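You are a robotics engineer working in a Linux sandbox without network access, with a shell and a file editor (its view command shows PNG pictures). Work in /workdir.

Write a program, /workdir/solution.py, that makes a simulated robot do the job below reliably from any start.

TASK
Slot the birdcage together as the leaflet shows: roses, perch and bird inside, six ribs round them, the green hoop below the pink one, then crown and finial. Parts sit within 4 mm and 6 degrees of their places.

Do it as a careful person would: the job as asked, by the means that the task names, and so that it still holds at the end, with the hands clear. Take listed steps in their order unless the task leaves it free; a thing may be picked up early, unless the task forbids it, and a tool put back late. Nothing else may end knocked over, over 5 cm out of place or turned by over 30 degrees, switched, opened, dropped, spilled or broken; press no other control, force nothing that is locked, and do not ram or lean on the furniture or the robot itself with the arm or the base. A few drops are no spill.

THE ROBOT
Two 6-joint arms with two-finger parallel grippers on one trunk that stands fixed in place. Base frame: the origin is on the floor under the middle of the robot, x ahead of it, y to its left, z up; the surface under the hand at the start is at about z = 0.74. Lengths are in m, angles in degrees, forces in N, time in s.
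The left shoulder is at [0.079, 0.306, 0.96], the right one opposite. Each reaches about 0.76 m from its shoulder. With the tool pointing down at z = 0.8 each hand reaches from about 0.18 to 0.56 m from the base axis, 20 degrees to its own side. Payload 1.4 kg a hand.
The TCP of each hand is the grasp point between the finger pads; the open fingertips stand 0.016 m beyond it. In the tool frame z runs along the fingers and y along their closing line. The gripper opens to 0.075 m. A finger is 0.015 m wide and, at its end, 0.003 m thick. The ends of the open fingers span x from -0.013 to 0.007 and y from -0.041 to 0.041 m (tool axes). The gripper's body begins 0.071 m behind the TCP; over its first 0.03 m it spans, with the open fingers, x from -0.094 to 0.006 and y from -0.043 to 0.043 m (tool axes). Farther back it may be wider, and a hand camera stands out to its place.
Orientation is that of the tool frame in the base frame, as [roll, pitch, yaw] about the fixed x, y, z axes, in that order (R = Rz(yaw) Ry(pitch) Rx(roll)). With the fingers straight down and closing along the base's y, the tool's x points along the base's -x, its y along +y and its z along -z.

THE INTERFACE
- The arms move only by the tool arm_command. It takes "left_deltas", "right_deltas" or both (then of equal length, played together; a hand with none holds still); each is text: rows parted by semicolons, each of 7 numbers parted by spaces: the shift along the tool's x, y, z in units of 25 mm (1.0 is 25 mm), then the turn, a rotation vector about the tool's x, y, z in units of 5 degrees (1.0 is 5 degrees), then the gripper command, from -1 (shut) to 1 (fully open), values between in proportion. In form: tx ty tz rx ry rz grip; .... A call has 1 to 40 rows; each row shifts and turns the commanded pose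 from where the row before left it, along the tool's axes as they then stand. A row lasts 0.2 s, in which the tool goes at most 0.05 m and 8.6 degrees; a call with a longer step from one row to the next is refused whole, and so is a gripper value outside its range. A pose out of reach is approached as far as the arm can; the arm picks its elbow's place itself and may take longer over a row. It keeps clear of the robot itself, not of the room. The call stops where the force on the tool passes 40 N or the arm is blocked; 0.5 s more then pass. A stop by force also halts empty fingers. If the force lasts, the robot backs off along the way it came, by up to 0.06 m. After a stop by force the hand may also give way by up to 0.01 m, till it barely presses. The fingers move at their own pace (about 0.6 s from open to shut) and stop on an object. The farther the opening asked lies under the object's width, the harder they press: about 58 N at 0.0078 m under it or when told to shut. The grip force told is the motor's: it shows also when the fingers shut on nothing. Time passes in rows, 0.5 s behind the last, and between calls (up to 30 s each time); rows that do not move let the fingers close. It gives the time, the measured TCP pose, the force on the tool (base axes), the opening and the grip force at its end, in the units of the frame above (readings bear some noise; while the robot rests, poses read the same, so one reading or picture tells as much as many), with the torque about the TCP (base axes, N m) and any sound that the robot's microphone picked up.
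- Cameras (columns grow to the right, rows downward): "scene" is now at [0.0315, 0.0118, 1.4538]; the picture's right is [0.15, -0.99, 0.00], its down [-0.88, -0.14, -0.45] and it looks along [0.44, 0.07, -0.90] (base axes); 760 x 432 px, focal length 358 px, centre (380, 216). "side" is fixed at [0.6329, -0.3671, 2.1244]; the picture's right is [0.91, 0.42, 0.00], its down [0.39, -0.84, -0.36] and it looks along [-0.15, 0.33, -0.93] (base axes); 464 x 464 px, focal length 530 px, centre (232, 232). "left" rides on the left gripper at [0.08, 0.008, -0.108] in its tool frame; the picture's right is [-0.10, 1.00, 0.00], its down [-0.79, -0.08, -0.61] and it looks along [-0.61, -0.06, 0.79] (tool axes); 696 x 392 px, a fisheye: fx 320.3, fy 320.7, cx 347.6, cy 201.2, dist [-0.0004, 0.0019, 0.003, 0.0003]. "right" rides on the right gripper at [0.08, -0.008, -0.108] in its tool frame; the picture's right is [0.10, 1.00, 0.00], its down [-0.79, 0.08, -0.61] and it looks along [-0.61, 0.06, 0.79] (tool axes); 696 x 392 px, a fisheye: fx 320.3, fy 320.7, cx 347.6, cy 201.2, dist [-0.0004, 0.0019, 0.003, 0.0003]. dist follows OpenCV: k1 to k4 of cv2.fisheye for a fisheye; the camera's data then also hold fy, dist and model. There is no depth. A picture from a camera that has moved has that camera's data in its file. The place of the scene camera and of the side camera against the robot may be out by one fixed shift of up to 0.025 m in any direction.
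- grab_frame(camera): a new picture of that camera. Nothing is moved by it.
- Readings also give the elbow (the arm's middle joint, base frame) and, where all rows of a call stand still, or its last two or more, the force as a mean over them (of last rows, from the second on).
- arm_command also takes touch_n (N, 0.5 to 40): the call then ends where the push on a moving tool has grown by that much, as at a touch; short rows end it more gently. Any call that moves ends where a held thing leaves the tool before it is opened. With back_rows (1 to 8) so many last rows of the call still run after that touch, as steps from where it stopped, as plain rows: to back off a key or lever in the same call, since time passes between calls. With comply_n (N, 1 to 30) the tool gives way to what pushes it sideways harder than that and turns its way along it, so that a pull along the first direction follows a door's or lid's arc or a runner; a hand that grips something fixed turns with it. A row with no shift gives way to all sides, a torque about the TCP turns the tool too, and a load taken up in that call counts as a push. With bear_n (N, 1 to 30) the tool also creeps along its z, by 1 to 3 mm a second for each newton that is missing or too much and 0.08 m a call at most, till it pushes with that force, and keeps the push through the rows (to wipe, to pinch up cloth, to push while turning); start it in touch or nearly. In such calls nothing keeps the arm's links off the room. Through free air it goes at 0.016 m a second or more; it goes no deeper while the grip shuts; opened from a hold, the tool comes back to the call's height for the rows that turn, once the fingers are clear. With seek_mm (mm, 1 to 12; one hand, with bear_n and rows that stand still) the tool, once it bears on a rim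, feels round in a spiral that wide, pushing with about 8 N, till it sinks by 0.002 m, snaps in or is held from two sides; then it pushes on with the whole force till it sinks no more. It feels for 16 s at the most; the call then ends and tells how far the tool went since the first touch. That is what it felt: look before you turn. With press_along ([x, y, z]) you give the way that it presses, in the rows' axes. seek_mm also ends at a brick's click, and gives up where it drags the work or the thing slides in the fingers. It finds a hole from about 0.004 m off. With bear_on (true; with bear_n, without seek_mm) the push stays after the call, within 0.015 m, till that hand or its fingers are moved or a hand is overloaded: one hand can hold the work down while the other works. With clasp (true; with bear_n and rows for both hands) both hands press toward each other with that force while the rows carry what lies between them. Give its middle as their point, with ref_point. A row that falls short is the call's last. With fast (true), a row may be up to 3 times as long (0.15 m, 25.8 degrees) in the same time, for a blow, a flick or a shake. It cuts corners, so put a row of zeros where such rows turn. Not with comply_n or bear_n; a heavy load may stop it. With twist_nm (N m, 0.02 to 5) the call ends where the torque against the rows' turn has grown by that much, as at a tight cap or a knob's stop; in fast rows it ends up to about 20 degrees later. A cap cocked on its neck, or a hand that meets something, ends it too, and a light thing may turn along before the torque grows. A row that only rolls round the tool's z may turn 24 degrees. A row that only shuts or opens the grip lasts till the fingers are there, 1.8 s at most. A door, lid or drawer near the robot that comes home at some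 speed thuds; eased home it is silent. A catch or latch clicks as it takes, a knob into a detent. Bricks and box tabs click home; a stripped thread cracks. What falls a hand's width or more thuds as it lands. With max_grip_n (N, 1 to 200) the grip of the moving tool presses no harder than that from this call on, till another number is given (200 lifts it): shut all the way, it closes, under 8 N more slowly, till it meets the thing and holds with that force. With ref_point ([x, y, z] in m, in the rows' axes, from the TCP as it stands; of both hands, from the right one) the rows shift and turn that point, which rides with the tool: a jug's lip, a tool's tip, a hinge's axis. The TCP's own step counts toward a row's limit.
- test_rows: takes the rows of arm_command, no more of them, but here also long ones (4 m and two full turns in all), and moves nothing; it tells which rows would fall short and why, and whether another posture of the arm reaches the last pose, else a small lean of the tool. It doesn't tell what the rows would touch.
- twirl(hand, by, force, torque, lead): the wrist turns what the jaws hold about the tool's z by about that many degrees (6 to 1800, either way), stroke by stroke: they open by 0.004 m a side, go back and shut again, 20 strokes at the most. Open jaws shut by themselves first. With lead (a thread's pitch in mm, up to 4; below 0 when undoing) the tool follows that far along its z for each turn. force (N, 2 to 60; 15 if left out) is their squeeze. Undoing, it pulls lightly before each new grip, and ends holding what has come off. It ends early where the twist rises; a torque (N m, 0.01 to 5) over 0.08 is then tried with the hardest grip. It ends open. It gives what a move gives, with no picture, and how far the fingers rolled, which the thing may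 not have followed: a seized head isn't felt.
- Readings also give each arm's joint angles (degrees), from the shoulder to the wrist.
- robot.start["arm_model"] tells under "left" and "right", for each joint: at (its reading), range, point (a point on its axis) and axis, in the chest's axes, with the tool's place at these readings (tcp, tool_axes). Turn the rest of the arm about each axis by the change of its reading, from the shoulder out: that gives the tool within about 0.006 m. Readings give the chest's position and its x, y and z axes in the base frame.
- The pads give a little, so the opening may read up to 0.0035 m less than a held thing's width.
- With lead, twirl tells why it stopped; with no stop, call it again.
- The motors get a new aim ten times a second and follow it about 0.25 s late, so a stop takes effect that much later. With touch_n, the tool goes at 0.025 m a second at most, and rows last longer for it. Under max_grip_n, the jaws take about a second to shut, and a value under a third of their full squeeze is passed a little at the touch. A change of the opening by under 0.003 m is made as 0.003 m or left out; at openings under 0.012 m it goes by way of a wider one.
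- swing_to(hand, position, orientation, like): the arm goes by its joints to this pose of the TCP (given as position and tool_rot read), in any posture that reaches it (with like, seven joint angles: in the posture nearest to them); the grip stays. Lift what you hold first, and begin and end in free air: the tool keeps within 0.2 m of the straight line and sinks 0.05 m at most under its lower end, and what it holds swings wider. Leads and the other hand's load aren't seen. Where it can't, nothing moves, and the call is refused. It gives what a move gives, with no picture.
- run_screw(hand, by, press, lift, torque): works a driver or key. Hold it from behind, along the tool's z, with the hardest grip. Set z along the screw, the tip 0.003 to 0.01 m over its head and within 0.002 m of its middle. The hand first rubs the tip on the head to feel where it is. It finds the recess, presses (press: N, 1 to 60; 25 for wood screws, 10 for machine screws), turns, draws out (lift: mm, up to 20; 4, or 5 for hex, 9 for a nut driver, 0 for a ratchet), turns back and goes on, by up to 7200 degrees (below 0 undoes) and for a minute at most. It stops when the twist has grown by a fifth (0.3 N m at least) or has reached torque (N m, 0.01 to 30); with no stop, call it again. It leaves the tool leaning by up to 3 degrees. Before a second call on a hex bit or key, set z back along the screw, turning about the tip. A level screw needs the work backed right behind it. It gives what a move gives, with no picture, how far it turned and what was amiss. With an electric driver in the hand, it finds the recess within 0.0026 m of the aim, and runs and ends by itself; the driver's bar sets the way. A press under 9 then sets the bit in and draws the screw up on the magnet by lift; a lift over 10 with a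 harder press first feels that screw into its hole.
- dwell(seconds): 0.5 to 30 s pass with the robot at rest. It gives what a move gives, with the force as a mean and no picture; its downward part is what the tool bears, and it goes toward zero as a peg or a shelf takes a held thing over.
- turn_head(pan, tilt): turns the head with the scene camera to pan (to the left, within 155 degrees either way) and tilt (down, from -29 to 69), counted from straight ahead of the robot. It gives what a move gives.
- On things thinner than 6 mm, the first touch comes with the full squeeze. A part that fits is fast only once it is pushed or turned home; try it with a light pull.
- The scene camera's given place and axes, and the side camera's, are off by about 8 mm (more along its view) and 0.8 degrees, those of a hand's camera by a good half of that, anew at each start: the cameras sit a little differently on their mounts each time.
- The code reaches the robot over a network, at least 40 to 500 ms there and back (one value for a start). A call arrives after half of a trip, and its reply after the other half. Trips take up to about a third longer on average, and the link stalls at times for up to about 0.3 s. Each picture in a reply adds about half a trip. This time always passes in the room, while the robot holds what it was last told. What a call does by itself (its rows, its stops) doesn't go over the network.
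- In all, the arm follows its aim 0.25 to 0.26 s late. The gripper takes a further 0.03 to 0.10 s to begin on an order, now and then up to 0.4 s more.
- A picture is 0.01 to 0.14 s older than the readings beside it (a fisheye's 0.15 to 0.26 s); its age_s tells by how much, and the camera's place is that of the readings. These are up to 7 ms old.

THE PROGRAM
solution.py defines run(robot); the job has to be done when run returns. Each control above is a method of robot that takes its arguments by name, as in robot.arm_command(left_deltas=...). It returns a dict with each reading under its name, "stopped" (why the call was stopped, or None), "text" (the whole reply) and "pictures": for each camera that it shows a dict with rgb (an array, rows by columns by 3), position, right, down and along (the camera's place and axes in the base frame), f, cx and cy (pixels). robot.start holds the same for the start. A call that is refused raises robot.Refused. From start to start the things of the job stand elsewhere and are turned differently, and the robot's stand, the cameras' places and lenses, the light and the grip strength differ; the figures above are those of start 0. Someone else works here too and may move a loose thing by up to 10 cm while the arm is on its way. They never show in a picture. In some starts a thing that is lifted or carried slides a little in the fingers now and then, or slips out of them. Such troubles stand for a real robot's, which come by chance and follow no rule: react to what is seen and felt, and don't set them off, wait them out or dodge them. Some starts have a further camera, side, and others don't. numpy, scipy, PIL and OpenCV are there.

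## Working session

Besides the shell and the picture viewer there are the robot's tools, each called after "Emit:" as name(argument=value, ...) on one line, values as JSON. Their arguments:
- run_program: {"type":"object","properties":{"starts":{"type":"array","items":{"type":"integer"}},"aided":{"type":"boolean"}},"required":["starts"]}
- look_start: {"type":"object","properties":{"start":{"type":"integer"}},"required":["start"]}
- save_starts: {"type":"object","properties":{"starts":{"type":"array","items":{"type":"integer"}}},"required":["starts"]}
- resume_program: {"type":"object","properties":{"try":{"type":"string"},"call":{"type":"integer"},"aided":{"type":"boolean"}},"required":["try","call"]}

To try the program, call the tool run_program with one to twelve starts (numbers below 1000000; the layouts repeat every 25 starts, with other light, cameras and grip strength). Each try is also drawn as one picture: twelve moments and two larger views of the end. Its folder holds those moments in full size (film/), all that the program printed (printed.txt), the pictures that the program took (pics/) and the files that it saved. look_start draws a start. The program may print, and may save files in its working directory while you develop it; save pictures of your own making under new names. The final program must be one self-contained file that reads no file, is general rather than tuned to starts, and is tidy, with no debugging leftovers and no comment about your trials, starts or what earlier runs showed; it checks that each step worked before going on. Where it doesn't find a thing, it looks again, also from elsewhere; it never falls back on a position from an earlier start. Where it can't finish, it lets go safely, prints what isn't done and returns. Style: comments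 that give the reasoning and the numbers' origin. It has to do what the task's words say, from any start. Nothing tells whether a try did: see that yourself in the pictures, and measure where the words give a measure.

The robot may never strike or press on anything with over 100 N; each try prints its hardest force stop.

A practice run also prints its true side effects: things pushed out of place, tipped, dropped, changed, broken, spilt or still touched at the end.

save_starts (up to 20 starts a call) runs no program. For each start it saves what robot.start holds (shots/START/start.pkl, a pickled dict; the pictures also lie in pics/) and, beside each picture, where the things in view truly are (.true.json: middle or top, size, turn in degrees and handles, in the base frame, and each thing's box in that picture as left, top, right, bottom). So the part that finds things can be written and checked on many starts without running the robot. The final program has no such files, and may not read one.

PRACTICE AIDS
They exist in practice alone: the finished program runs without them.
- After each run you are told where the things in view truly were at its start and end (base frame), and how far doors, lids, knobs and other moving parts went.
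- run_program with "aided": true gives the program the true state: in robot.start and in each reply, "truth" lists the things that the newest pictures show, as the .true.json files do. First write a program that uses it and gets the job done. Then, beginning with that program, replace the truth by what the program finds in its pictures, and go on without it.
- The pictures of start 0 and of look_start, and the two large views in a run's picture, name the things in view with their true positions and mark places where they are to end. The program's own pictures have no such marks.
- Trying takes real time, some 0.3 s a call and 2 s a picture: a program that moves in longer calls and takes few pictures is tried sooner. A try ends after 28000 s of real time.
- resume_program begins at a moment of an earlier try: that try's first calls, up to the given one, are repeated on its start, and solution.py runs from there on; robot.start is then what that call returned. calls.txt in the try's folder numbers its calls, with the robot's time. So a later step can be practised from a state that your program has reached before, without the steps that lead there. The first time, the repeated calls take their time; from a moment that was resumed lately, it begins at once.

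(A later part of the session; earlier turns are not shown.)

```bash
cd /workdir && cat src/b_view.py src/c_board.py && cat src/j_find.py
```

```text
# ----------------------------------------------------------------------------------------------
# Pictures
# ----------------------------------------------------------------------------------------------

class View:
    """A picture with its lens, and the camera's pose T in whatever frame is being worked in."""

    def __init__(self, picture):
        self.rgb = np.asarray(picture["rgb"], np.float32)
        self.height, self.width = self.rgb.shape[:2]
        self.f = np.array([picture["f"], picture.get("fy", picture["f"])], float)
        self.centre = np.array([picture["cx"], picture["cy"]], float)
        self.dist = picture.get("dist")
        u, _, vt = np.linalg.svd(np.c_[picture["right"], picture["down"], picture["along"]])
        self.told = pose(u @ vt, np.asarray(picture["position"], float) * 1000)
        self.T = self.told.copy()
        self.screens = []                 # the two grippers and the robot's beam, as (solid, pose)
        self.arms = (), ()                # the centres and radii of balls that stand for the arms in view
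        self.balanced = None              # rgb scaled so that the cage's floor would be (1, 1, 1)
        self.has_mat = True               # whether enough of the board's marks are in view
        self.located = False              # whether T has been found from the picture itself
        self.tool = self.opening = None   # of the hand that the camera rides on

    def _bend(self, angle):
        k, a2 = self.dist, angle * angle
        return 1 + a2 * (k[0] + a2 * (k[1] + a2 * (k[2] + a2 * k[3])))

    def pixels(self, points, T=None):
        T = self.T if T is None else T
        c = (np.asarray(points, float) - T[:3, 3]) @ T[:3, :3]
        if self.dist is None:
            scale = 1 / np.maximum(c[..., 2], 1e-3)
        else:
            r = np.hypot(c[..., 0], c[..., 1]) + 1e-9
            angle = np.arctan2(r, c[..., 2])
            scale = angle * self._bend(angle) / r
        return c[..., :2] * scale[..., None] * self.f + self.centre

    def own_rays(self, pixels):
        """Unit rays in the camera's axes."""
        m = (np.asarray(pixels, float) - self.centre) / self.f
        if self.dist is None:
            return unit(np.concatenate([m, np.ones_like(m[..., :1])], -1))
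        r = angle = np.linalg.norm(m, axis=-1, keepdims=True) + 1e-9
        for _ in range(4):
            angle = r / self._bend(angle)
        return np.concatenate([m / r * np.sin(angle), np.cos(angle)], -1)

    def rays(self, pixels):
        return self.own_rays(pixels) @ self.T[:3, :3].T

    def on_level(self, pixels, z):
        """Where the rays of these pixels meet the level plane at height z."""
        d = self.rays(pixels)
        return self.T[:3, 3] + d * (z - self.T[2, 3]) / np.minimum(d[..., 2:], -1e-3)

    def shows(self, pixels, margin=3):
        inside = ((pixels >= margin) & (pixels <= [self.width - 1 - margin, self.height - 1 - margin])).all(-1)
        if self.dist is not None:
            # The fisheye's image circle ends about 350 px from the centre.
            inside &= np.linalg.norm(pixels - self.centre, axis=-1) < 335
        return inside


def sample(image, pixels):
    """Bilinear look-up at an array of pixels of any shape."""
    flat = np.clip(pixels.reshape(-1, 2), -10, 2000).astype(np.float32)
    width = 512
    padded = np.resize(flat, (-(-max(len(flat), 1) // width), width, 2)) if len(flat) else np.zeros((1, 1, 2), "f")
    out = cv2.remap(image, padded, None, cv2.INTER_LINEAR, borderMode=cv2.BORDER_REPLICATE)
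    return out.reshape((-1,) + image.shape[2:])[:len(flat)].reshape(pixels.shape[:-1] + image.shape[2:])


# ----------------------------------------------------------------------------------------------
# The craft board. Its frame is the one that all work is done in: origin on the mat under the middle
# of the cage floor, x away from the robot, z up. The sizes were measured against the mat's grid.
# ----------------------------------------------------------------------------------------------

MAT = (-214.8, 145.4, -449.6, 449.6)      # x from, x to, y from, y to
MAT_THICKNESS, TABLE_HEIGHT, TABLE_FRONT = 6, 740, -250
GRID, CELL = (-195, 125, -430, 430), 20   # the outermost grid lines, and their pitch
FLOOR_RADIUS, FLOOR_TOP = 82, 25.2
ROSE_RADIUS, SLOT_RADIUS = 29, 58         # from the floor's middle to the roses' holes and the ribs' slots
ROSE_ANGLES, SLOT_ANGLES = (60, -60, 180), (30, -30, -90, -150, 150, 90)
RACK, RACK_TOP = (-35, 5.5, 125, 395.5), 20
STRIP, STRIP_TOP = (-178.2, -151.6, -139.8, 200.3), 12
STRIP_HOLES = [(-165, y, STRIP_TOP) for y in range(-120, 181, 60)]
RAILS = [((-60, 80, y + side - 4, y + side + 4), 8) for y in (-187, -366) for side in (-34, 34)]   # under the hoops
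BATTENS = [(RACK, RACK_TOP), (STRIP, STRIP_TOP), *RAILS]


def in_box(p, box, grow=0.0):
    return ((p[..., 0] > box[0] - grow) & (p[..., 0] < box[1] + grow)
            & (p[..., 1] > box[2] - grow) & (p[..., 1] < box[3] + grow))


def ground_under(points, grow=2.0):
    return np.where(in_box(points, MAT, grow), 0.0, -MAT_THICKNESS)


def support_under(points, grow=0.0):
    """The height of what a thing would come to lie on: table, mat, a batten or the cage's floor."""
    z = np.where(np.hypot(points[..., 0], points[..., 1]) < FLOOR_RADIUS + grow, FLOOR_TOP, ground_under(points, grow))
    for box, top in BATTENS:
        z = np.where(in_box(points, box, grow), top, z)
    return z


def mat_mask(view):
    """The mat is the only teal thing: green well over red, blue between the two."""
    r, g, b = cv2.split(cv2.GaussianBlur(view.rgb, (0, 0), 1.2) + 4)
    return (g > 1.14 * r) & (g > 0.99 * b) & (b > 0.93 * r) & (g > 20)


def white_of(view):
    """The colour that the cage's floor has in this light, from the mat's, or None with too little mat in view."""
    mat = mat_mask(view)
    return np.median(view.rgb[mat], 0) * np.float32([2.95, 1.95, 2.17]) if mat.sum() > 5000 else None


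def sees_mat(eye, rays):
    """Which rays end on bare mat, given the fixtures that stand on it."""
    slope = rays[:, :2] / np.maximum(-rays[:, 2:], 1e-3)
    bare = in_box(eye[:2] + slope * (eye[2] + MAT_THICKNESS / 2), MAT, 1.0)
    for share in (0, 0.5, 1):
        bare &= np.hypot(*(eye[:2] + slope * (eye[2] - share * FLOOR_TOP)).T) > FLOOR_RADIUS
        bare &= ~in_box(eye[:2] + slope * (eye[2] - share * RACK_TOP), RACK)
        bare &= ~in_box(eye[:2] + slope * (eye[2] - share * STRIP_TOP), STRIP)
    return bare


def find_board(views):
    """The board's rough pose in the base frame: the one that best explains which pixels are teal."""
    looks = []
    for view in views:
        v, u = np.mgrid[4:view.height:9, 4:view.width:9].reshape(2, -1)
        rays = view.own_rays(np.c_[u, v]) @ view.told[:3, :3].T
        use = (rays[:, 2] < -0.3) & (view.rgb[v, u].max(1) > 45)
        looks.append((view.told[:3, 3], rays[use], mat_mask(view)[v, u][use]))

    def placed(x, y, yaw):
        return pose(turn(Z * yaw), [x, y, TABLE_HEIGHT + MAT_THICKNESS])

    def cost(place):
        back, total = inverse(placed(*place)), 0
        for eye, rays, teal in looks:
            bare = sees_mat(carry(back, eye), rays @ back[:3, :3].T)
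            total += np.sum(teal & ~bare) + 0.3 * np.sum(bare & ~teal)      # arms and parts hide some mat
        return total

    best = min(itertools.product(range(350, 651, 60), range(-240, 241, 60), (-15, 0, 15)), key=cost)
    for step in (30, 30, 15, 15, 8, 4):
        best = min((best + np.array(d) * [step, step, step / 6] for d in itertools.product((0, -1, 1), repeat=3)), key=cost)
    return placed(*best)
# ----------------------------------------------------------------------------------------------
# Finding loose parts: patches of a part's colour, then every way that it can lie, then its outline
# ----------------------------------------------------------------------------------------------

MAIN_COLOUR = {"rose": "rose", "perch": "gold", "bird": "blue", "rib": "white", "green hoop": "green",
               "pink hoop": "pink", "crown": "gold", "finial": "white"}

# The turns in which each shape comes to rest on a level top. The bird's round body lets it roll a long way over.
RESTS = {"rose": [Y * 0, Y * 61, Y * 145], "perch": [Y * 91, Y * 180], "finial": [Y * 0, Y * 90], "crown": [Y * 0],
         "bird": [X * side * roll for side in (-1, 1) for roll in (76, 90, 105, 120, 135)] + [Y * -46, Y * -160],
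         "rib": [X * -90, X * 90], "green hoop": [Y * 0], "pink hoop": [Y * 0]}
PEG_DEPTH = {"rose": 8, "perch": 10, "bird": 8, "finial": 8}

Sighting = collections.namedtuple("Sighting", "score T covariance")
CONVINCING = 0.62       # a part in plain view scores 0.7 to 0.9, a patch that only has its colour under 0.6


def evidence(view, pixels, colours, known, depth=0.0):
    """For each colour, from 0 to 1: how far these pixels show it rather than what is known to be there.

    Where something known stands nearer than depth, or an arm is in the way, nothing can be told: 0.4."""
    eye, rays, rgb = view.T[:3, 3], view.rays(pixels), sample(view.balanced, pixels)
    ground = view.on_level(pixels, 0)
    expected = np.where(in_box(ground, MAT), COLOUR_NAMES.index("mat"), COLOUR_NAMES.index("wood"))
    nearest = np.full(len(rays), np.inf)
    for solid, T in [*known, *view.screens]:
        distance, colour = solid.cast(T, eye, rays)
        expected, nearest = np.where(distance < nearest, colour, expected), np.minimum(distance, nearest)
    blind = (nearest < depth) | ~view.shows(pixels) | behind_balls(eye, rays, np.inf, view.arms)
    usual = likeness(rgb, expected)
    return [np.where(blind, 0.4, (likeness(rgb, c) + 0.04) / (likeness(rgb, c) + usual + 0.16)) for c in colours]


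def patches(view, kind, known):
    """The middles of the patches on the table that have a part's colour and about its size, largest first."""
    solid, colour = SOLIDS[kind], COLOUR_NAMES.index(MAIN_COLOUR[kind])
    v, u = np.nonzero(likeness(cv2.GaussianBlur(view.balanced, (0, 0), 0.8), colour) > 0.4)
    ground = view.on_level(np.c_[u, v], 10)
    keep = in_box(ground, (TABLE_FRONT - 30, LEAFLET_FRONT, -650, 650))
    keep[keep] = evidence(view, np.c_[u, v][keep], [colour], known)[0] > 0.6
    mask = np.zeros((view.height, view.width), np.uint8)
    mask[v[keep], u[keep]] = 1
    mask = cv2.morphologyEx(cv2.morphologyEx(mask, cv2.MORPH_OPEN, np.ones((2, 2))), cv2.MORPH_CLOSE, np.ones((5, 5)))
    _, _, stats, middles = cv2.connectedComponentsWithStats(mask)
    mm = np.linalg.norm(view.on_level(middles[1:], 10) - view.T[:3, 3], axis=1) / view.f[0]
    share = stats[1:, 4] * mm ** 2 / (len(solid.skin()) * 2.5 ** 2 / 5)       # a shape shows about a fifth of its skin
    fits = (share > 0.15) & (share < 6) & (mm < 2.6) & (stats[1:, 4] > 12)
    return middles[1:][fits][np.argsort(-share[fits])]


def rest_poses(kind, view, pixel):
    """Every way in which a part can lie with its middle seen at this pixel, and whether the ground there is level."""
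    solid, eye, ray = SOLIDS[kind], view.T[:3, 3], view.rays(pixel)
    large, level = solid.radius > 50, 0.0
    for _ in range(2):
        spot = view.on_level(pixel, level + (3 if large else 12))
        around = support_under(spot + solid.radius * np.outer([0.3, 0.6, 0.9], heading(np.arange(0, 360, 10))).reshape(-1, 3))
        level = np.percentile(around, 96 if large else 50)
    poses = []
    for rest in RESTS[kind]:
        standing = kind in ROUND and rest[1] % 180 == 0
        height = -((solid.all_corners - solid.middle) @ turn(rest)[2]).min()
        middle = eye + ray * (level + height - eye[2]) / ray[2]
        for yaw in range(0, 1 if standing else 180 if "hoop" in kind else 360, 6 if large else 15):
            R = turn(Z * yaw) @ turn(rest)
            poses.append(pose(R, middle - R @ solid.middle))
    return np.array(poses), np.ptp(around) == 0


def in_holes(kind, view, pixel):
    """The poses of a part that stands with its peg in one of the strip's holes and is seen at this pixel."""
    holes = [hole for hole in STRIP_HOLES if kind in PEG_DEPTH
             and np.linalg.norm(view.on_level(pixel, STRIP_TOP + SOLIDS[kind].middle[2]) - hole - SOLIDS[kind].middle) < 14]
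    return [pose(turn(Z * yaw), hole) for hole in holes for yaw in range(0, 1 if kind in ROUND else 360, 15)]


class Cutout:
    """The evidence round one pixel on a coarse raster, against which a part's filled outline is scored."""

    def __init__(self, view, kind, pixel, known):
        self.view, self.solid, self.pixel = view, SOLIDS[kind], pixel
        distance = np.linalg.norm(view.on_level(pixel, 10) - view.T[:3, 3])
        cell = 2.0 if self.solid.radius > 50 else 1.2                          # mm
        self.step, self.half = cell * view.f[0] / distance, int(1.3 * self.solid.radius / cell) + 5
        self.slack, self.weight = int(0.6 * self.solid.radius / cell), 1 / distance
        grid = np.mgrid[-self.half - self.slack:self.half + self.slack + 1, -self.half - self.slack:self.half + self.slack + 1]
        self.main = COLOUR_NAMES.index(MAIN_COLOUR[kind])
        self.colours = sorted(set(self.solid.colours))
        maps = evidence(view, pixel + self.step * grid[::-1].reshape(2, -1).T, self.colours, known, distance - 25)
        self.maps = {c: m.reshape(grid[0].shape).astype(np.float32) for c, m in zip(self.colours, maps)}

    def score(self, T, slide=True):
        """How well the part at T covers the evidence, 0 to 1, and T slid along the ground to where it does so best."""
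        solid, size = self.solid, 2 * self.half + 1
        spots = (self.view.pixels(carry(T, solid.all_corners)) - self.pixel) / self.step + self.half
        pieces = np.split(np.int32(spots * 8), np.cumsum([len(c) for c in solid.corners])[:-1])
        label = np.zeros((size, size), np.uint8)
        for k in np.argsort(-np.linalg.norm(carry(T, solid.middles) - self.view.T[:3, 3], axis=1)):
            cv2.fillConvexPoly(label, cv2.convexHull(pieces[k]), int(solid.colours[k]) + 1, shift=3)
        rim = (cv2.dilate(label, np.ones((7, 7), np.uint8)) > 0) & (label == 0)
        i = j = self.slack
        if slide:
            stencil = np.float32(label == self.main + 1) - 0.5 * np.float32(rim)
            j, i = cv2.minMaxLoc(cv2.matchTemplate(self.maps[self.main], stencil, cv2.TM_CCORR))[3]
        maps = {c: m[i:i + size, j:j + size] for c, m in self.maps.items()}
        # The small pieces of another colour tell which way a part points, so they count double.
        weights = {c: (label == c + 1) * (1 if c == self.main else 2) for c in self.colours}
        score = (sum(np.sum(weights[c] * maps[c]) for c in self.colours)
                 / (sum(map(np.sum, weights.values())) + np.sum(np.maximum(maps[self.main][rim] - 0.3, 0)) + 1))
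        height = carry(T, solid.middle)[2]
        there = self.view.on_level(self.pixel + self.step * np.array([[j - self.slack, i - self.slack], [0, 0]]), height)
        return score, shifted(T, there[0] - there[1])


def about_middle(solid, T, mm, degrees):
    """A covariance given about a part's middle, told about its origin."""
    return spread_at(spread_of(mm, degrees), -T[:3, :3] @ solid.middle)


def seen_by(views, point):
    return [view for view in views if unhidden(view, point[None], view.screens, 25)[0]]


def sight_at(views, kind, pixel, known, hunches=()):
    """The likeliest pose of a part at a pixel of the first view, judged in all. hunches: poses it is thought to have."""
    solid, view = SOLIDS[kind], views[0]
    cutout, (poses, level) = Cutout(view, kind, pixel, known), rest_poses(kind, view, pixel)
    trials = [(*cutout.score(T), 0.5 if level else 3.0) for T in poses]
    trials += [(*cutout.score(T, False), 0.3) for T in in_holes(kind, view, pixel)]
    trials = [t for t in sorted(trials, key=lambda t: -t[0])[:24] if t[0] > 0.3]
    if not trials and not hunches:
        return Sighting(0.0, None, None)
    middle = carry(hunches[0] if hunches else trials[0][1], solid.middle)
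    others = [Cutout(v, kind, v.pixels(middle), known) for v in seen_by(views[1:], middle)[:2]]

    def joint(score, T):
        return np.average([score] + [c.score(T, False)[0] for c in others], weights=[c.weight for c in (cutout, *others)])

    chosen = []
    for _, T, give in sorted(trials, key=lambda t: -joint(*t[:2])):
        if len(chosen) < 4 and all(difference(kind, T, U)[1] > 25 or g != give for U, g in chosen):
            chosen.append((T, give))
    found = []
    for T, give in [*chosen, *((T, 1.0) for T in hunches)]:
        tip = 8 if kind == "bird" or give > 1 else 2.5
        fit = fit_solid(solid, T, about_middle(solid, T, [3, 3, give], [tip, tip, 8]),
                        [c.view for c in (cutout, *others)], known, tries=500)
        corners = carry(fit.T, solid.all_corners)
        score = (fit.support + joint(cutout.score(fit.T, False)[0], fit.T)) / 2
        found.append(Sighting(score * ((corners[:, 2] - ground_under(corners)).min() > -8), fit.T, fit.covariance))
    return max(found, key=lambda s: s.score)


def sightings(views, kind, known, wanted):
    """Up to so many parts of a kind that the views show and that aren't among the known things."""
    spots = [(np.linalg.norm(view.on_level(pixel, 10) - view.T[:3, 3]), k, pixel)
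             for k, view in enumerate(views) for pixel in patches(view, kind, known)[:6]]
    found = []
    for _, k, pixel in sorted(spots, key=lambda s: s[0]):
        middles = [carry(s.T, SOLIDS[kind].middle) for s in found]
        if any(np.linalg.norm(views[k].on_level(pixel, m[2]) - m) < SOLIDS[kind].radius for m in middles):
            continue
        sighting = sight_at([views[k], *views[:k], *views[k + 1:]], kind, pixel, known)
        if sighting.score > CONVINCING and all(difference(kind, sighting.T, s.T)[0] > 15 for s in found):
            found.append(sighting)
        if sum(s.score > CONVINCING + 0.15 for s in found) >= wanted:
            break
    return sorted(found, key=lambda s: -s.score)[:wanted]


def difference(kind, A, B):
    """How many mm and degrees lie between two poses of a part, not counting turns that leave it the same."""
    middle = SOLIDS[kind].middle
    apart = np.linalg.norm(carry(A, middle) - carry(B, middle))
    if kind in ROUND:
        return apart, angle_between(A[:3, 2], B[:3, 2])
    return apart, min(np.linalg.norm(step_between(A, B @ twin)[3:]) for twin in twins(kind))
```

```bash
cd /workdir && cat src/f_fit.py
```

```text
# ----------------------------------------------------------------------------------------------
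# Fitting a shape's outline to the edges in one or more pictures
# ----------------------------------------------------------------------------------------------

def likeness(rgb, colour):
    """From 0 to 1: how well white-balanced colours go with an entry (or array of entries) of COLOURS."""
    log, entry = np.log(np.maximum(rgb, 0) + 0.04), COLOUR_TABLE[colour]
    light = np.log(np.maximum(rgb.mean(-1), 0) + 0.04)
    off = (((log[..., 0] - log[..., 1] - entry[..., 0]) / entry[..., 2]) ** 2
           + ((log[..., 2] - log[..., 1] - entry[..., 1]) / entry[..., 3]) ** 2
           + ((light - np.clip(light, entry[..., 4], entry[..., 5])) / 0.2) ** 2)
    return np.exp(-0.5 * np.maximum(off - 1, 0))


def behind_balls(eye, rays, distance, balls):
    offsets = np.reshape(balls[0], (-1, 3)) - eye
    along = rays @ offsets.T
    return ((np.sum(offsets ** 2, 1) - along ** 2 < np.square(balls[1])) & (along > balls[1])
            & (along < np.reshape(distance, (-1, 1)))).any(1)


def in_sight(eye, points, screens, balls, slack=1.0):
    rays, distance = unit(points - eye), np.linalg.norm(points - eye, axis=1)
    free = ~behind_balls(eye, rays, distance, balls)
    for solid, T in screens:
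        free[free] = solid.cast(T, eye, rays[free])[0] > distance[free] - slack
    return free


def unhidden(view, points, screens, slack=1.0):
    """Which points the camera sees past the arms and the given (solid, pose) pairs."""
    free = view.shows(view.pixels(points))
    free[free] = in_sight(view.T[:3, 3], points[free], screens, view.arms, slack)
    return free


def outline(solid, T, view, screens=(), pitch=2.0):
    """Visible outline points about pitch pixels apart: place, outward direction, colour inside, roughness."""
    eye = view.T[:3, 3]
    local_eye = (eye - T[:3, 3]) @ T[:3, :3]
    points, outward, colours = [], [], []
    for corners, middle, colour in zip(solid.corners, solid.middles, solid.colours):
        sight, offsets = unit(middle - local_eye), corners - local_eye
        right = unit(np.array([sight[1] - 0.3 * sight[2], 0.5 * sight[2] - sight[0], 0.3 * sight[0] - 0.5 * sight[1]]))
        flat = offsets @ np.array([right, np.cross(sight, right)]).T / np.maximum(offsets @ sight, 1)[:, None] * view.f[0]
        loop = cv2.convexHull(flat.astype(np.float32), returnPoints=False)[:, 0]
        loop = np.r_[loop, loop[0]]
        way = np.r_[0, np.cumsum(np.linalg.norm(np.diff(flat[loop], axis=0), axis=1) + 1e-9)]
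        stops = np.arange(min(pitch, way[-1]) / 2, way[-1], pitch)
        k = np.searchsorted(way, stops) - 1
        edges = corners[loop[k + 1]] - corners[loop[k]]
        found = corners[loop[k]] + edges * ((stops - way[k]) / (way[k + 1] - way[k]))[:, None]
        points.append(found)
        outward.append(np.cross(edges, found - local_eye))
        colours.append(np.full(len(found), colour))
    local, colours = np.vstack(points), np.concatenate(colours)
    points, outward = carry(T, local), unit(np.vstack(outward)) @ T[:3, :3].T
    distance = np.linalg.norm(points - eye, axis=1)
    pixel = (distance / view.f[0])[:, None] * outward
    keep = solid.cast(T, eye, unit(points + 1.0 * pixel - eye))[1] != colours
    reach, inside = solid.cast(T, eye, unit(points[keep] - 1.0 * pixel[keep] - eye))
    keep[keep] = (inside == colours[keep]) & (reach > distance[keep] - 0.6 * solid.radius - 3)
    for side in (-2, 2):
        keep[keep] = unhidden(view, points[keep] + side * pixel[keep], screens)
    return points[keep], outward[keep], colours[keep], solid.rough(local[keep])


GRID_LINE = -1      # in place of a colour: a thin light line on the mat rather than an edge


def edge_strength(line, colours):
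    """Along rows of colours half a pixel apart: a signal that peaks at edges, and each place's worth as one."""
    inside, outside = (line[:, :-8] + line[:, 1:-7]) / 2, (line[:, 8:] + line[:, 7:-1]) / 2
    change, tint = line[:, 6:-2] + line[:, 5:-3] - line[:, 3:-5] - line[:, 2:-6], unit(inside + outside + 0.05)
    size = np.sqrt(np.sum(change ** 2, -1) + 3 * np.sum(np.cross(change, tint) ** 2, -1))
    # Thin lines and shadows leave the tint alike on both sides, so tint counts more than brightness.
    jump = outside - inside
    contrast = np.sqrt(np.sum(jump ** 2, -1) + 12 * np.sum(np.cross(jump, tint) ** 2, -1))
    contrast /= np.linalg.norm(inside + outside, axis=-1) / 2 + 0.15
    weight = (contrast ** 2 / (contrast ** 2 + 0.2 ** 2) * (0.15 + 0.85 * likeness(inside, colours[:, None]))
              * (1 - 0.5 * likeness(outside, colours[:, None])))
    return size, weight


def line_strength(line):
    light = np.log(line.sum(-1) + 0.1)
    ridge = (light[:, 3:-5] + light[:, 4:-4] + light[:, 5:-3]) / 3 - (light[:, :-8] + light[:, 8:]) / 2
    sides = np.minimum(*(likeness(side, COLOUR_NAMES.index("mat")) for side in (line[:, :-8], line[:, 8:])))
    return ridge, sides * np.maximum(ridge, 0) ** 2 / (ridge ** 2 + 0.035 ** 2)


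def edge_candidates(view, pixels, normals, colours, reach):
    """The four likeliest edges on each search line: offsets (px) and weights from 0 to 1."""
    step = 0.5
    offsets = np.arange(-reach - 3, reach + 3.01, step)
    spots, along = pixels[:, None] + offsets[:, None] * normals[:, None], normals[:, None, ::-1] * [1, -1]
    if colours[0] == GRID_LINE:
        size, weight = line_strength(sum(sample(view.balanced, spots + k * along) for k in (-2.4, -0.8, 0.8, 2.4)) / 4)
    else:
        size, weight = edge_strength(sum(sample(view.balanced, spots + k * along) for k in (-0.5, 0.5)) / 2, colours)
    before, here, after = size[:, :-2], size[:, 1:-1], size[:, 2:]
    weight = weight[:, 1:-1] * ((here > before) & (here >= after))
    places = offsets[5:-5] + step * np.clip((before - after) / np.minimum(2 * (before + after - 2 * here), -1e-9), -1, 1)
    best = np.argsort(-weight, 1)[:, :4]
    return np.take_along_axis(places, best, 1), np.take_along_axis(weight, best, 1)


Fit = collections.namedtuple("Fit", "T covariance support count weakest")


def fit_edges(outlines, guess, covariance, rounds=4, tries=1500, swell=0.01):
    """The pose near guess whose outlines lie best on edges. outlines(T) gives (view, outline) pairs.

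    covariance is the guess's, for a step about its origin; swell is by how many pixels each outline as a whole may be
    fatter or thinner than the shape's. support is the share of all points that found their edge, weakest the least
    such share of any one outline that has points enough to tell."""
    dice, prior = np.random.default_rng(1), np.linalg.inv(covariance)
    T, spread = guess, covariance
    for round_ in range(rounds):
        J, places, weights, blur = [], [], [], []
        for view, (points, outward, colours, rough) in outlines(T):
            if len(points):
                pixels = view.pixels(points)
                normals = view.pixels(points + 0.1 * outward) - pixels
                scale = np.linalg.norm(normals, axis=1) * 10
                J.append(np.c_[outward, np.radians(np.cross(points - T[:3, 3], outward))] * scale[:, None])
                reach = int(np.clip(2.5 * np.sqrt(np.sum(J[-1] @ spread * J[-1], 1).max()) + 3, 4, 40))
                found = edge_candidates(view, pixels, unit(normals), colours, reach)
                places.append(found[0]), weights.append(found[1]), blur.append(rough * scale)
        if sum(map(len, J)) < 12:
            return Fit(guess, covariance, 0.0, 0, 0.0)
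        ends = np.cumsum([len(rows) for rows in J])[:-1]
        J, places, weights, blur = np.vstack(J), np.vstack(places), np.vstack(weights), np.concatenate(blur)
        home, x = step_between(T, guess), np.zeros(6)
        # Neighbouring points err together: about ten of them count as one measurement.
        worth = 0.1
        if round_ < rounds - 2:
            some = slice(None, None, len(J) // 150 + 1)
            cloud = spread
            for width in (2.5, 1.8, 1.3):
                steps = np.vstack([x, x + dice.standard_normal((tries, 6)) @ np.linalg.cholesky(cloud).T])
                miss = ((steps @ J[some].T)[..., None] - places[some]).astype(np.float32)
                score = (weights[some] * np.exp(-0.5 * miss ** 2 / (width ** 2 + blur[some, None] ** 2))).max(2).mean(1)
                score = 3 * worth * len(J) * score - 0.5 * np.sum((steps - home) @ prior * (steps - home), 1)
                top = steps[np.argsort(-score)[:25]]
                x, cloud = top[0], (top - top[0]).T @ (top - top[0]) / len(top) + 0.003 * spread
        J = np.c_[J, block_diag(*np.split(np.ones((len(J), 1)), ends))]         # the swells are further unknowns
        x, home = (np.pad(step, (0, len(ends) + 1)) for step in (x, home))
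        belief = block_diag(prior, np.eye(len(ends) + 1) / swell ** 2)
        for width in (1.5, 1.5, 1.0, 1.0, 0.8, 0.8):
            variance = (width ** 2 + blur ** 2)[:, None]
            miss = places - (J @ x)[:, None]
            match = weights * np.exp(-0.5 * miss ** 2 / variance)
            share = worth * match / (match.sum(1, keepdims=True) + 0.12) / (0.4 ** 2 + blur[:, None] ** 2)
            H = (J.T * share.sum(1)) @ J + belief
            x = x + np.linalg.solve(H, J.T @ (share * miss).sum(1) + belief @ (home - x))
        T, doubt = nudged(T, x[:6]), np.linalg.inv(H)[:6, :6]
        spread = 0.12 * spread + 4 * doubt
    support = np.minimum(1.6 * (weights * np.exp(-0.5 * miss ** 2 / (1.2 ** 2 + blur[:, None] ** 2))).max(1), 1)
    weakest = min([support.mean()] + [some.mean() for some in np.split(support, ends) if len(some) >= 25])
    return Fit(T, doubt, support.mean(), len(J), weakest)


def fit_solid(solid, guess, covariance, views, screens=(), **options):
    """Each view brings its own fingers as screens; further screens are whatever else may stand in the way."""
    pitch = 2.0 if solid.radius < 50 else 3.5
    return fit_edges(lambda T: [(v, outline(solid, T, v, [*v.screens, *screens], pitch)) for v in views],
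                     guess, covariance, **options)


def line_marks(a, b, colour):
    """Points 1 mm apart on a sharp edge or a grid line, as rows of place, tangent, outward direction and colour."""
    a, b = np.array(a, float), np.array(b, float)
    count = int(np.linalg.norm(b - a))
    return np.c_[a + (np.arange(count)[:, None] + 0.5) / count * (b - a),
                 np.tile(np.r_[unit(b - a), np.cross(unit(b - a), Z), colour], (count, 1))]


def box_marks(sides, z, colour, angle=0):
    corners = carry(pose(turn(Z * angle)), [(sides[i], sides[j], z) for i, j in ((0, 2), (1, 2), (1, 3), (0, 3), (0, 2))])
    return np.vstack([line_marks(a, b, COLOUR_NAMES.index(colour)) for a, b in zip(corners, corners[1:])])


def circle_marks(centre, radius, colour):
    out = heading(np.arange(0, 360, 57.3 / radius))
    return np.c_[centre + radius * out, np.cross(Z, out), out, np.full(len(out), COLOUR_NAMES.index(colour))]


EDGE_MARKS = np.vstack([box_marks(MAT, 0, "mat"), box_marks(RACK, RACK_TOP, "wood"), box_marks(STRIP, STRIP_TOP, "wood")])
GRID_MARKS = np.vstack([line_marks((x, GRID[2], 0), (x, GRID[3], 0), GRID_LINE) for x in range(GRID[0], GRID[1] + 1, CELL)]
                       + [line_marks((GRID[0], y, 0), (GRID[1], y, 0), GRID_LINE) for y in range(GRID[2], GRID[3] + 1, CELL)])
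FLOOR_MARKS = np.vstack([circle_marks(Z * FLOOR_TOP, FLOOR_RADIUS, "white"), circle_marks(Z * FLOOR_TOP, 3.55, "hole")]
                        + [circle_marks(heading(angle) * ROSE_RADIUS + Z * FLOOR_TOP, 2.6, "hole") for angle in ROSE_ANGLES]
                        + [box_marks((SLOT_RADIUS - 8.1, SLOT_RADIUS + 8.1, -2, 2), FLOOR_TOP, "hole", angle)
                           for angle in SLOT_ANGLES])
LOCATED = 0.58          # a true fit of the board has a support of 0.65 to 0.95, one that is a cell off about 0.5


def marks_outline(marks, T, view, screens):
    """Those of the marks, carried by T, that a picture shows, in the form of an outline."""
    points, colours = carry(T, marks[:, :3]), marks[:, 9].astype(int)
    tangents, outward = marks[:, 3:6] @ T[:3, :3].T, marks[:, 6:9] @ T[:3, :3].T
    eye, pixels = view.T[:3, 3], view.pixels(points)
    across = unit(np.cross(tangents, points - eye))
    squeeze, scale = np.sum(across * outward, 1), view.f[0] / np.linalg.norm(points - eye, axis=1)
    # Thinned out evenly in the picture; the floor's holes count most, as they are what the parts go into.
    sorts = [colours == GRID_LINE, colours == COLOUR_NAMES.index("hole")]
    pitch, width, rough = (np.select(sorts, values, rest) for values, rest in (([9, 1.5], 5), ([2.9, 1.8], 10), ([0, 0.1], 0.6)))
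    way = np.cumsum(np.minimum(np.linalg.norm(view.pixels(points + tangents) - pixels, axis=1) / pitch, 1))
    keep = (np.diff(np.floor(way), prepend=0) > 0) & view.shows(pixels, 6) & (np.abs(squeeze) * scale * width > 1)
    keep[keep] = unhidden(view, points[keep] + 0.3 * Z, [*view.screens, *screens], 3)
    return points[keep], (across * np.sign(squeeze)[:, None])[keep], colours[keep], rough[keep]


def fit_move(outlines, guess, covariance, rounds, tries=1500):
    """The move that brings (view, outline) pairs, all as one, onto edges. covariance is for steps about the origin."""
    return fit_edges(lambda T: [(view, (carry(T, points), outward @ T[:3, :3].T, *rest))
                                for view, (points, outward, *rest) in outlines], guess, covariance, rounds, tries)


def landmark_outline(solid, T, view, things):
    """The outline of a thing that has some play where it stands, and so counts for less than the board's marks."""
    *shape, rough = outline(solid, T, view, view.screens + [thing for thing in things if thing[1] is not T], 6.0)
    return (*shape, rough + 1.0)


def locate_camera(view, covariance, screens, floor=None, landmarks=()):
    """Fits the board into a picture taken from about view.T, with the cage's floor if its pose is given, and with
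    any landmarks, which are (solid, pose) pairs. Returns a Fit of the camera's pose."""
    lines, *edges = [(view, marks_outline(marks, T, view, screens))
                     for marks, T in ((GRID_MARKS, np.eye(4)), (EDGE_MARKS, np.eye(4)), (FLOOR_MARKS, floor)) if T is not None]
    edges += [(view, landmark_outline(solid, T, view, screens)) for solid, T in landmarks]
    # The edges say which cell of the grid it is; the grid then gives the fine fit.
    eye, T = view.T[:3, 3], np.eye(4)
    covariance = spread_at(covariance, -eye)
    if np.trace(covariance[:3, :3]) > 3 * 3.0 ** 2:
        coarse = fit_move(edges, T, covariance, 4)
        T, covariance = coarse.T, np.linalg.inv(np.linalg.inv(12 * coarse.covariance) + np.linalg.inv(covariance))
    fit = fit_move([*edges, lines], T, covariance, 3, 600)
    return fit._replace(T=inverse(fit.T) @ view.T, covariance=spread_at(fit.covariance, eye))


# Where the hand cameras are meant to sit, as the start's data give it. Each is really some mm off.
MOUNT = {"left": pose(turn([-28.47, -31.37, 91.74]), [79.9, 7.7, -107.6]),
         "right": pose(turn([-30.55, -27.71, 81.08]), [79.9, -7.7, -107.6])}


def find_mount(hand, views):
    """The camera's true place on the gripper, from the outline of the open fingers in its own pictures."""
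    def finger_edges(view, T):
        z, low = np.arange(15, -48, -1.0), np.arange(15, -20, -0.7)
        thick, back = np.interp(-z, -FINGER[:, 0], FINGER[:, 2]), np.interp(low, [-20, -10, 0, 8, 16],
                                                                            [-31.8, -25.6, -19.2, -12.6, -5.4])
        points, outward = [], []
        for side in (-1, 1):
            for curve, out in ((np.c_[0 * z + FINGER_FRONT, side * (view.opening / 2 + thick), z], side * Y),
                               (np.c_[back, 0 * low + side * view.opening / 2, low], -side * Y)):
                curve = carry(T, curve)
                across = unit(np.cross(np.gradient(curve, axis=0), curve - view.T[:3, 3]))
                points.append(curve), outward.append(across * np.sign(across @ out)[:, None])
        points = np.vstack(points)
        return points, np.vstack(outward), np.full(len(points), COLOUR_NAMES.index("dark")), np.zeros(len(points))

    views = [copy.copy(view) for view in views]
    for view in views:
        view.T = MOUNT[hand]
    fit = fit_edges(lambda T: [(v, finger_edges(v, T)) for v in views], np.eye(4),
                    spread_at(spread_of(4.5, 0.3), -MOUNT[hand][:3, 3]), 5)
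    return inverse(fit.T) @ MOUNT[hand], fit.support
```

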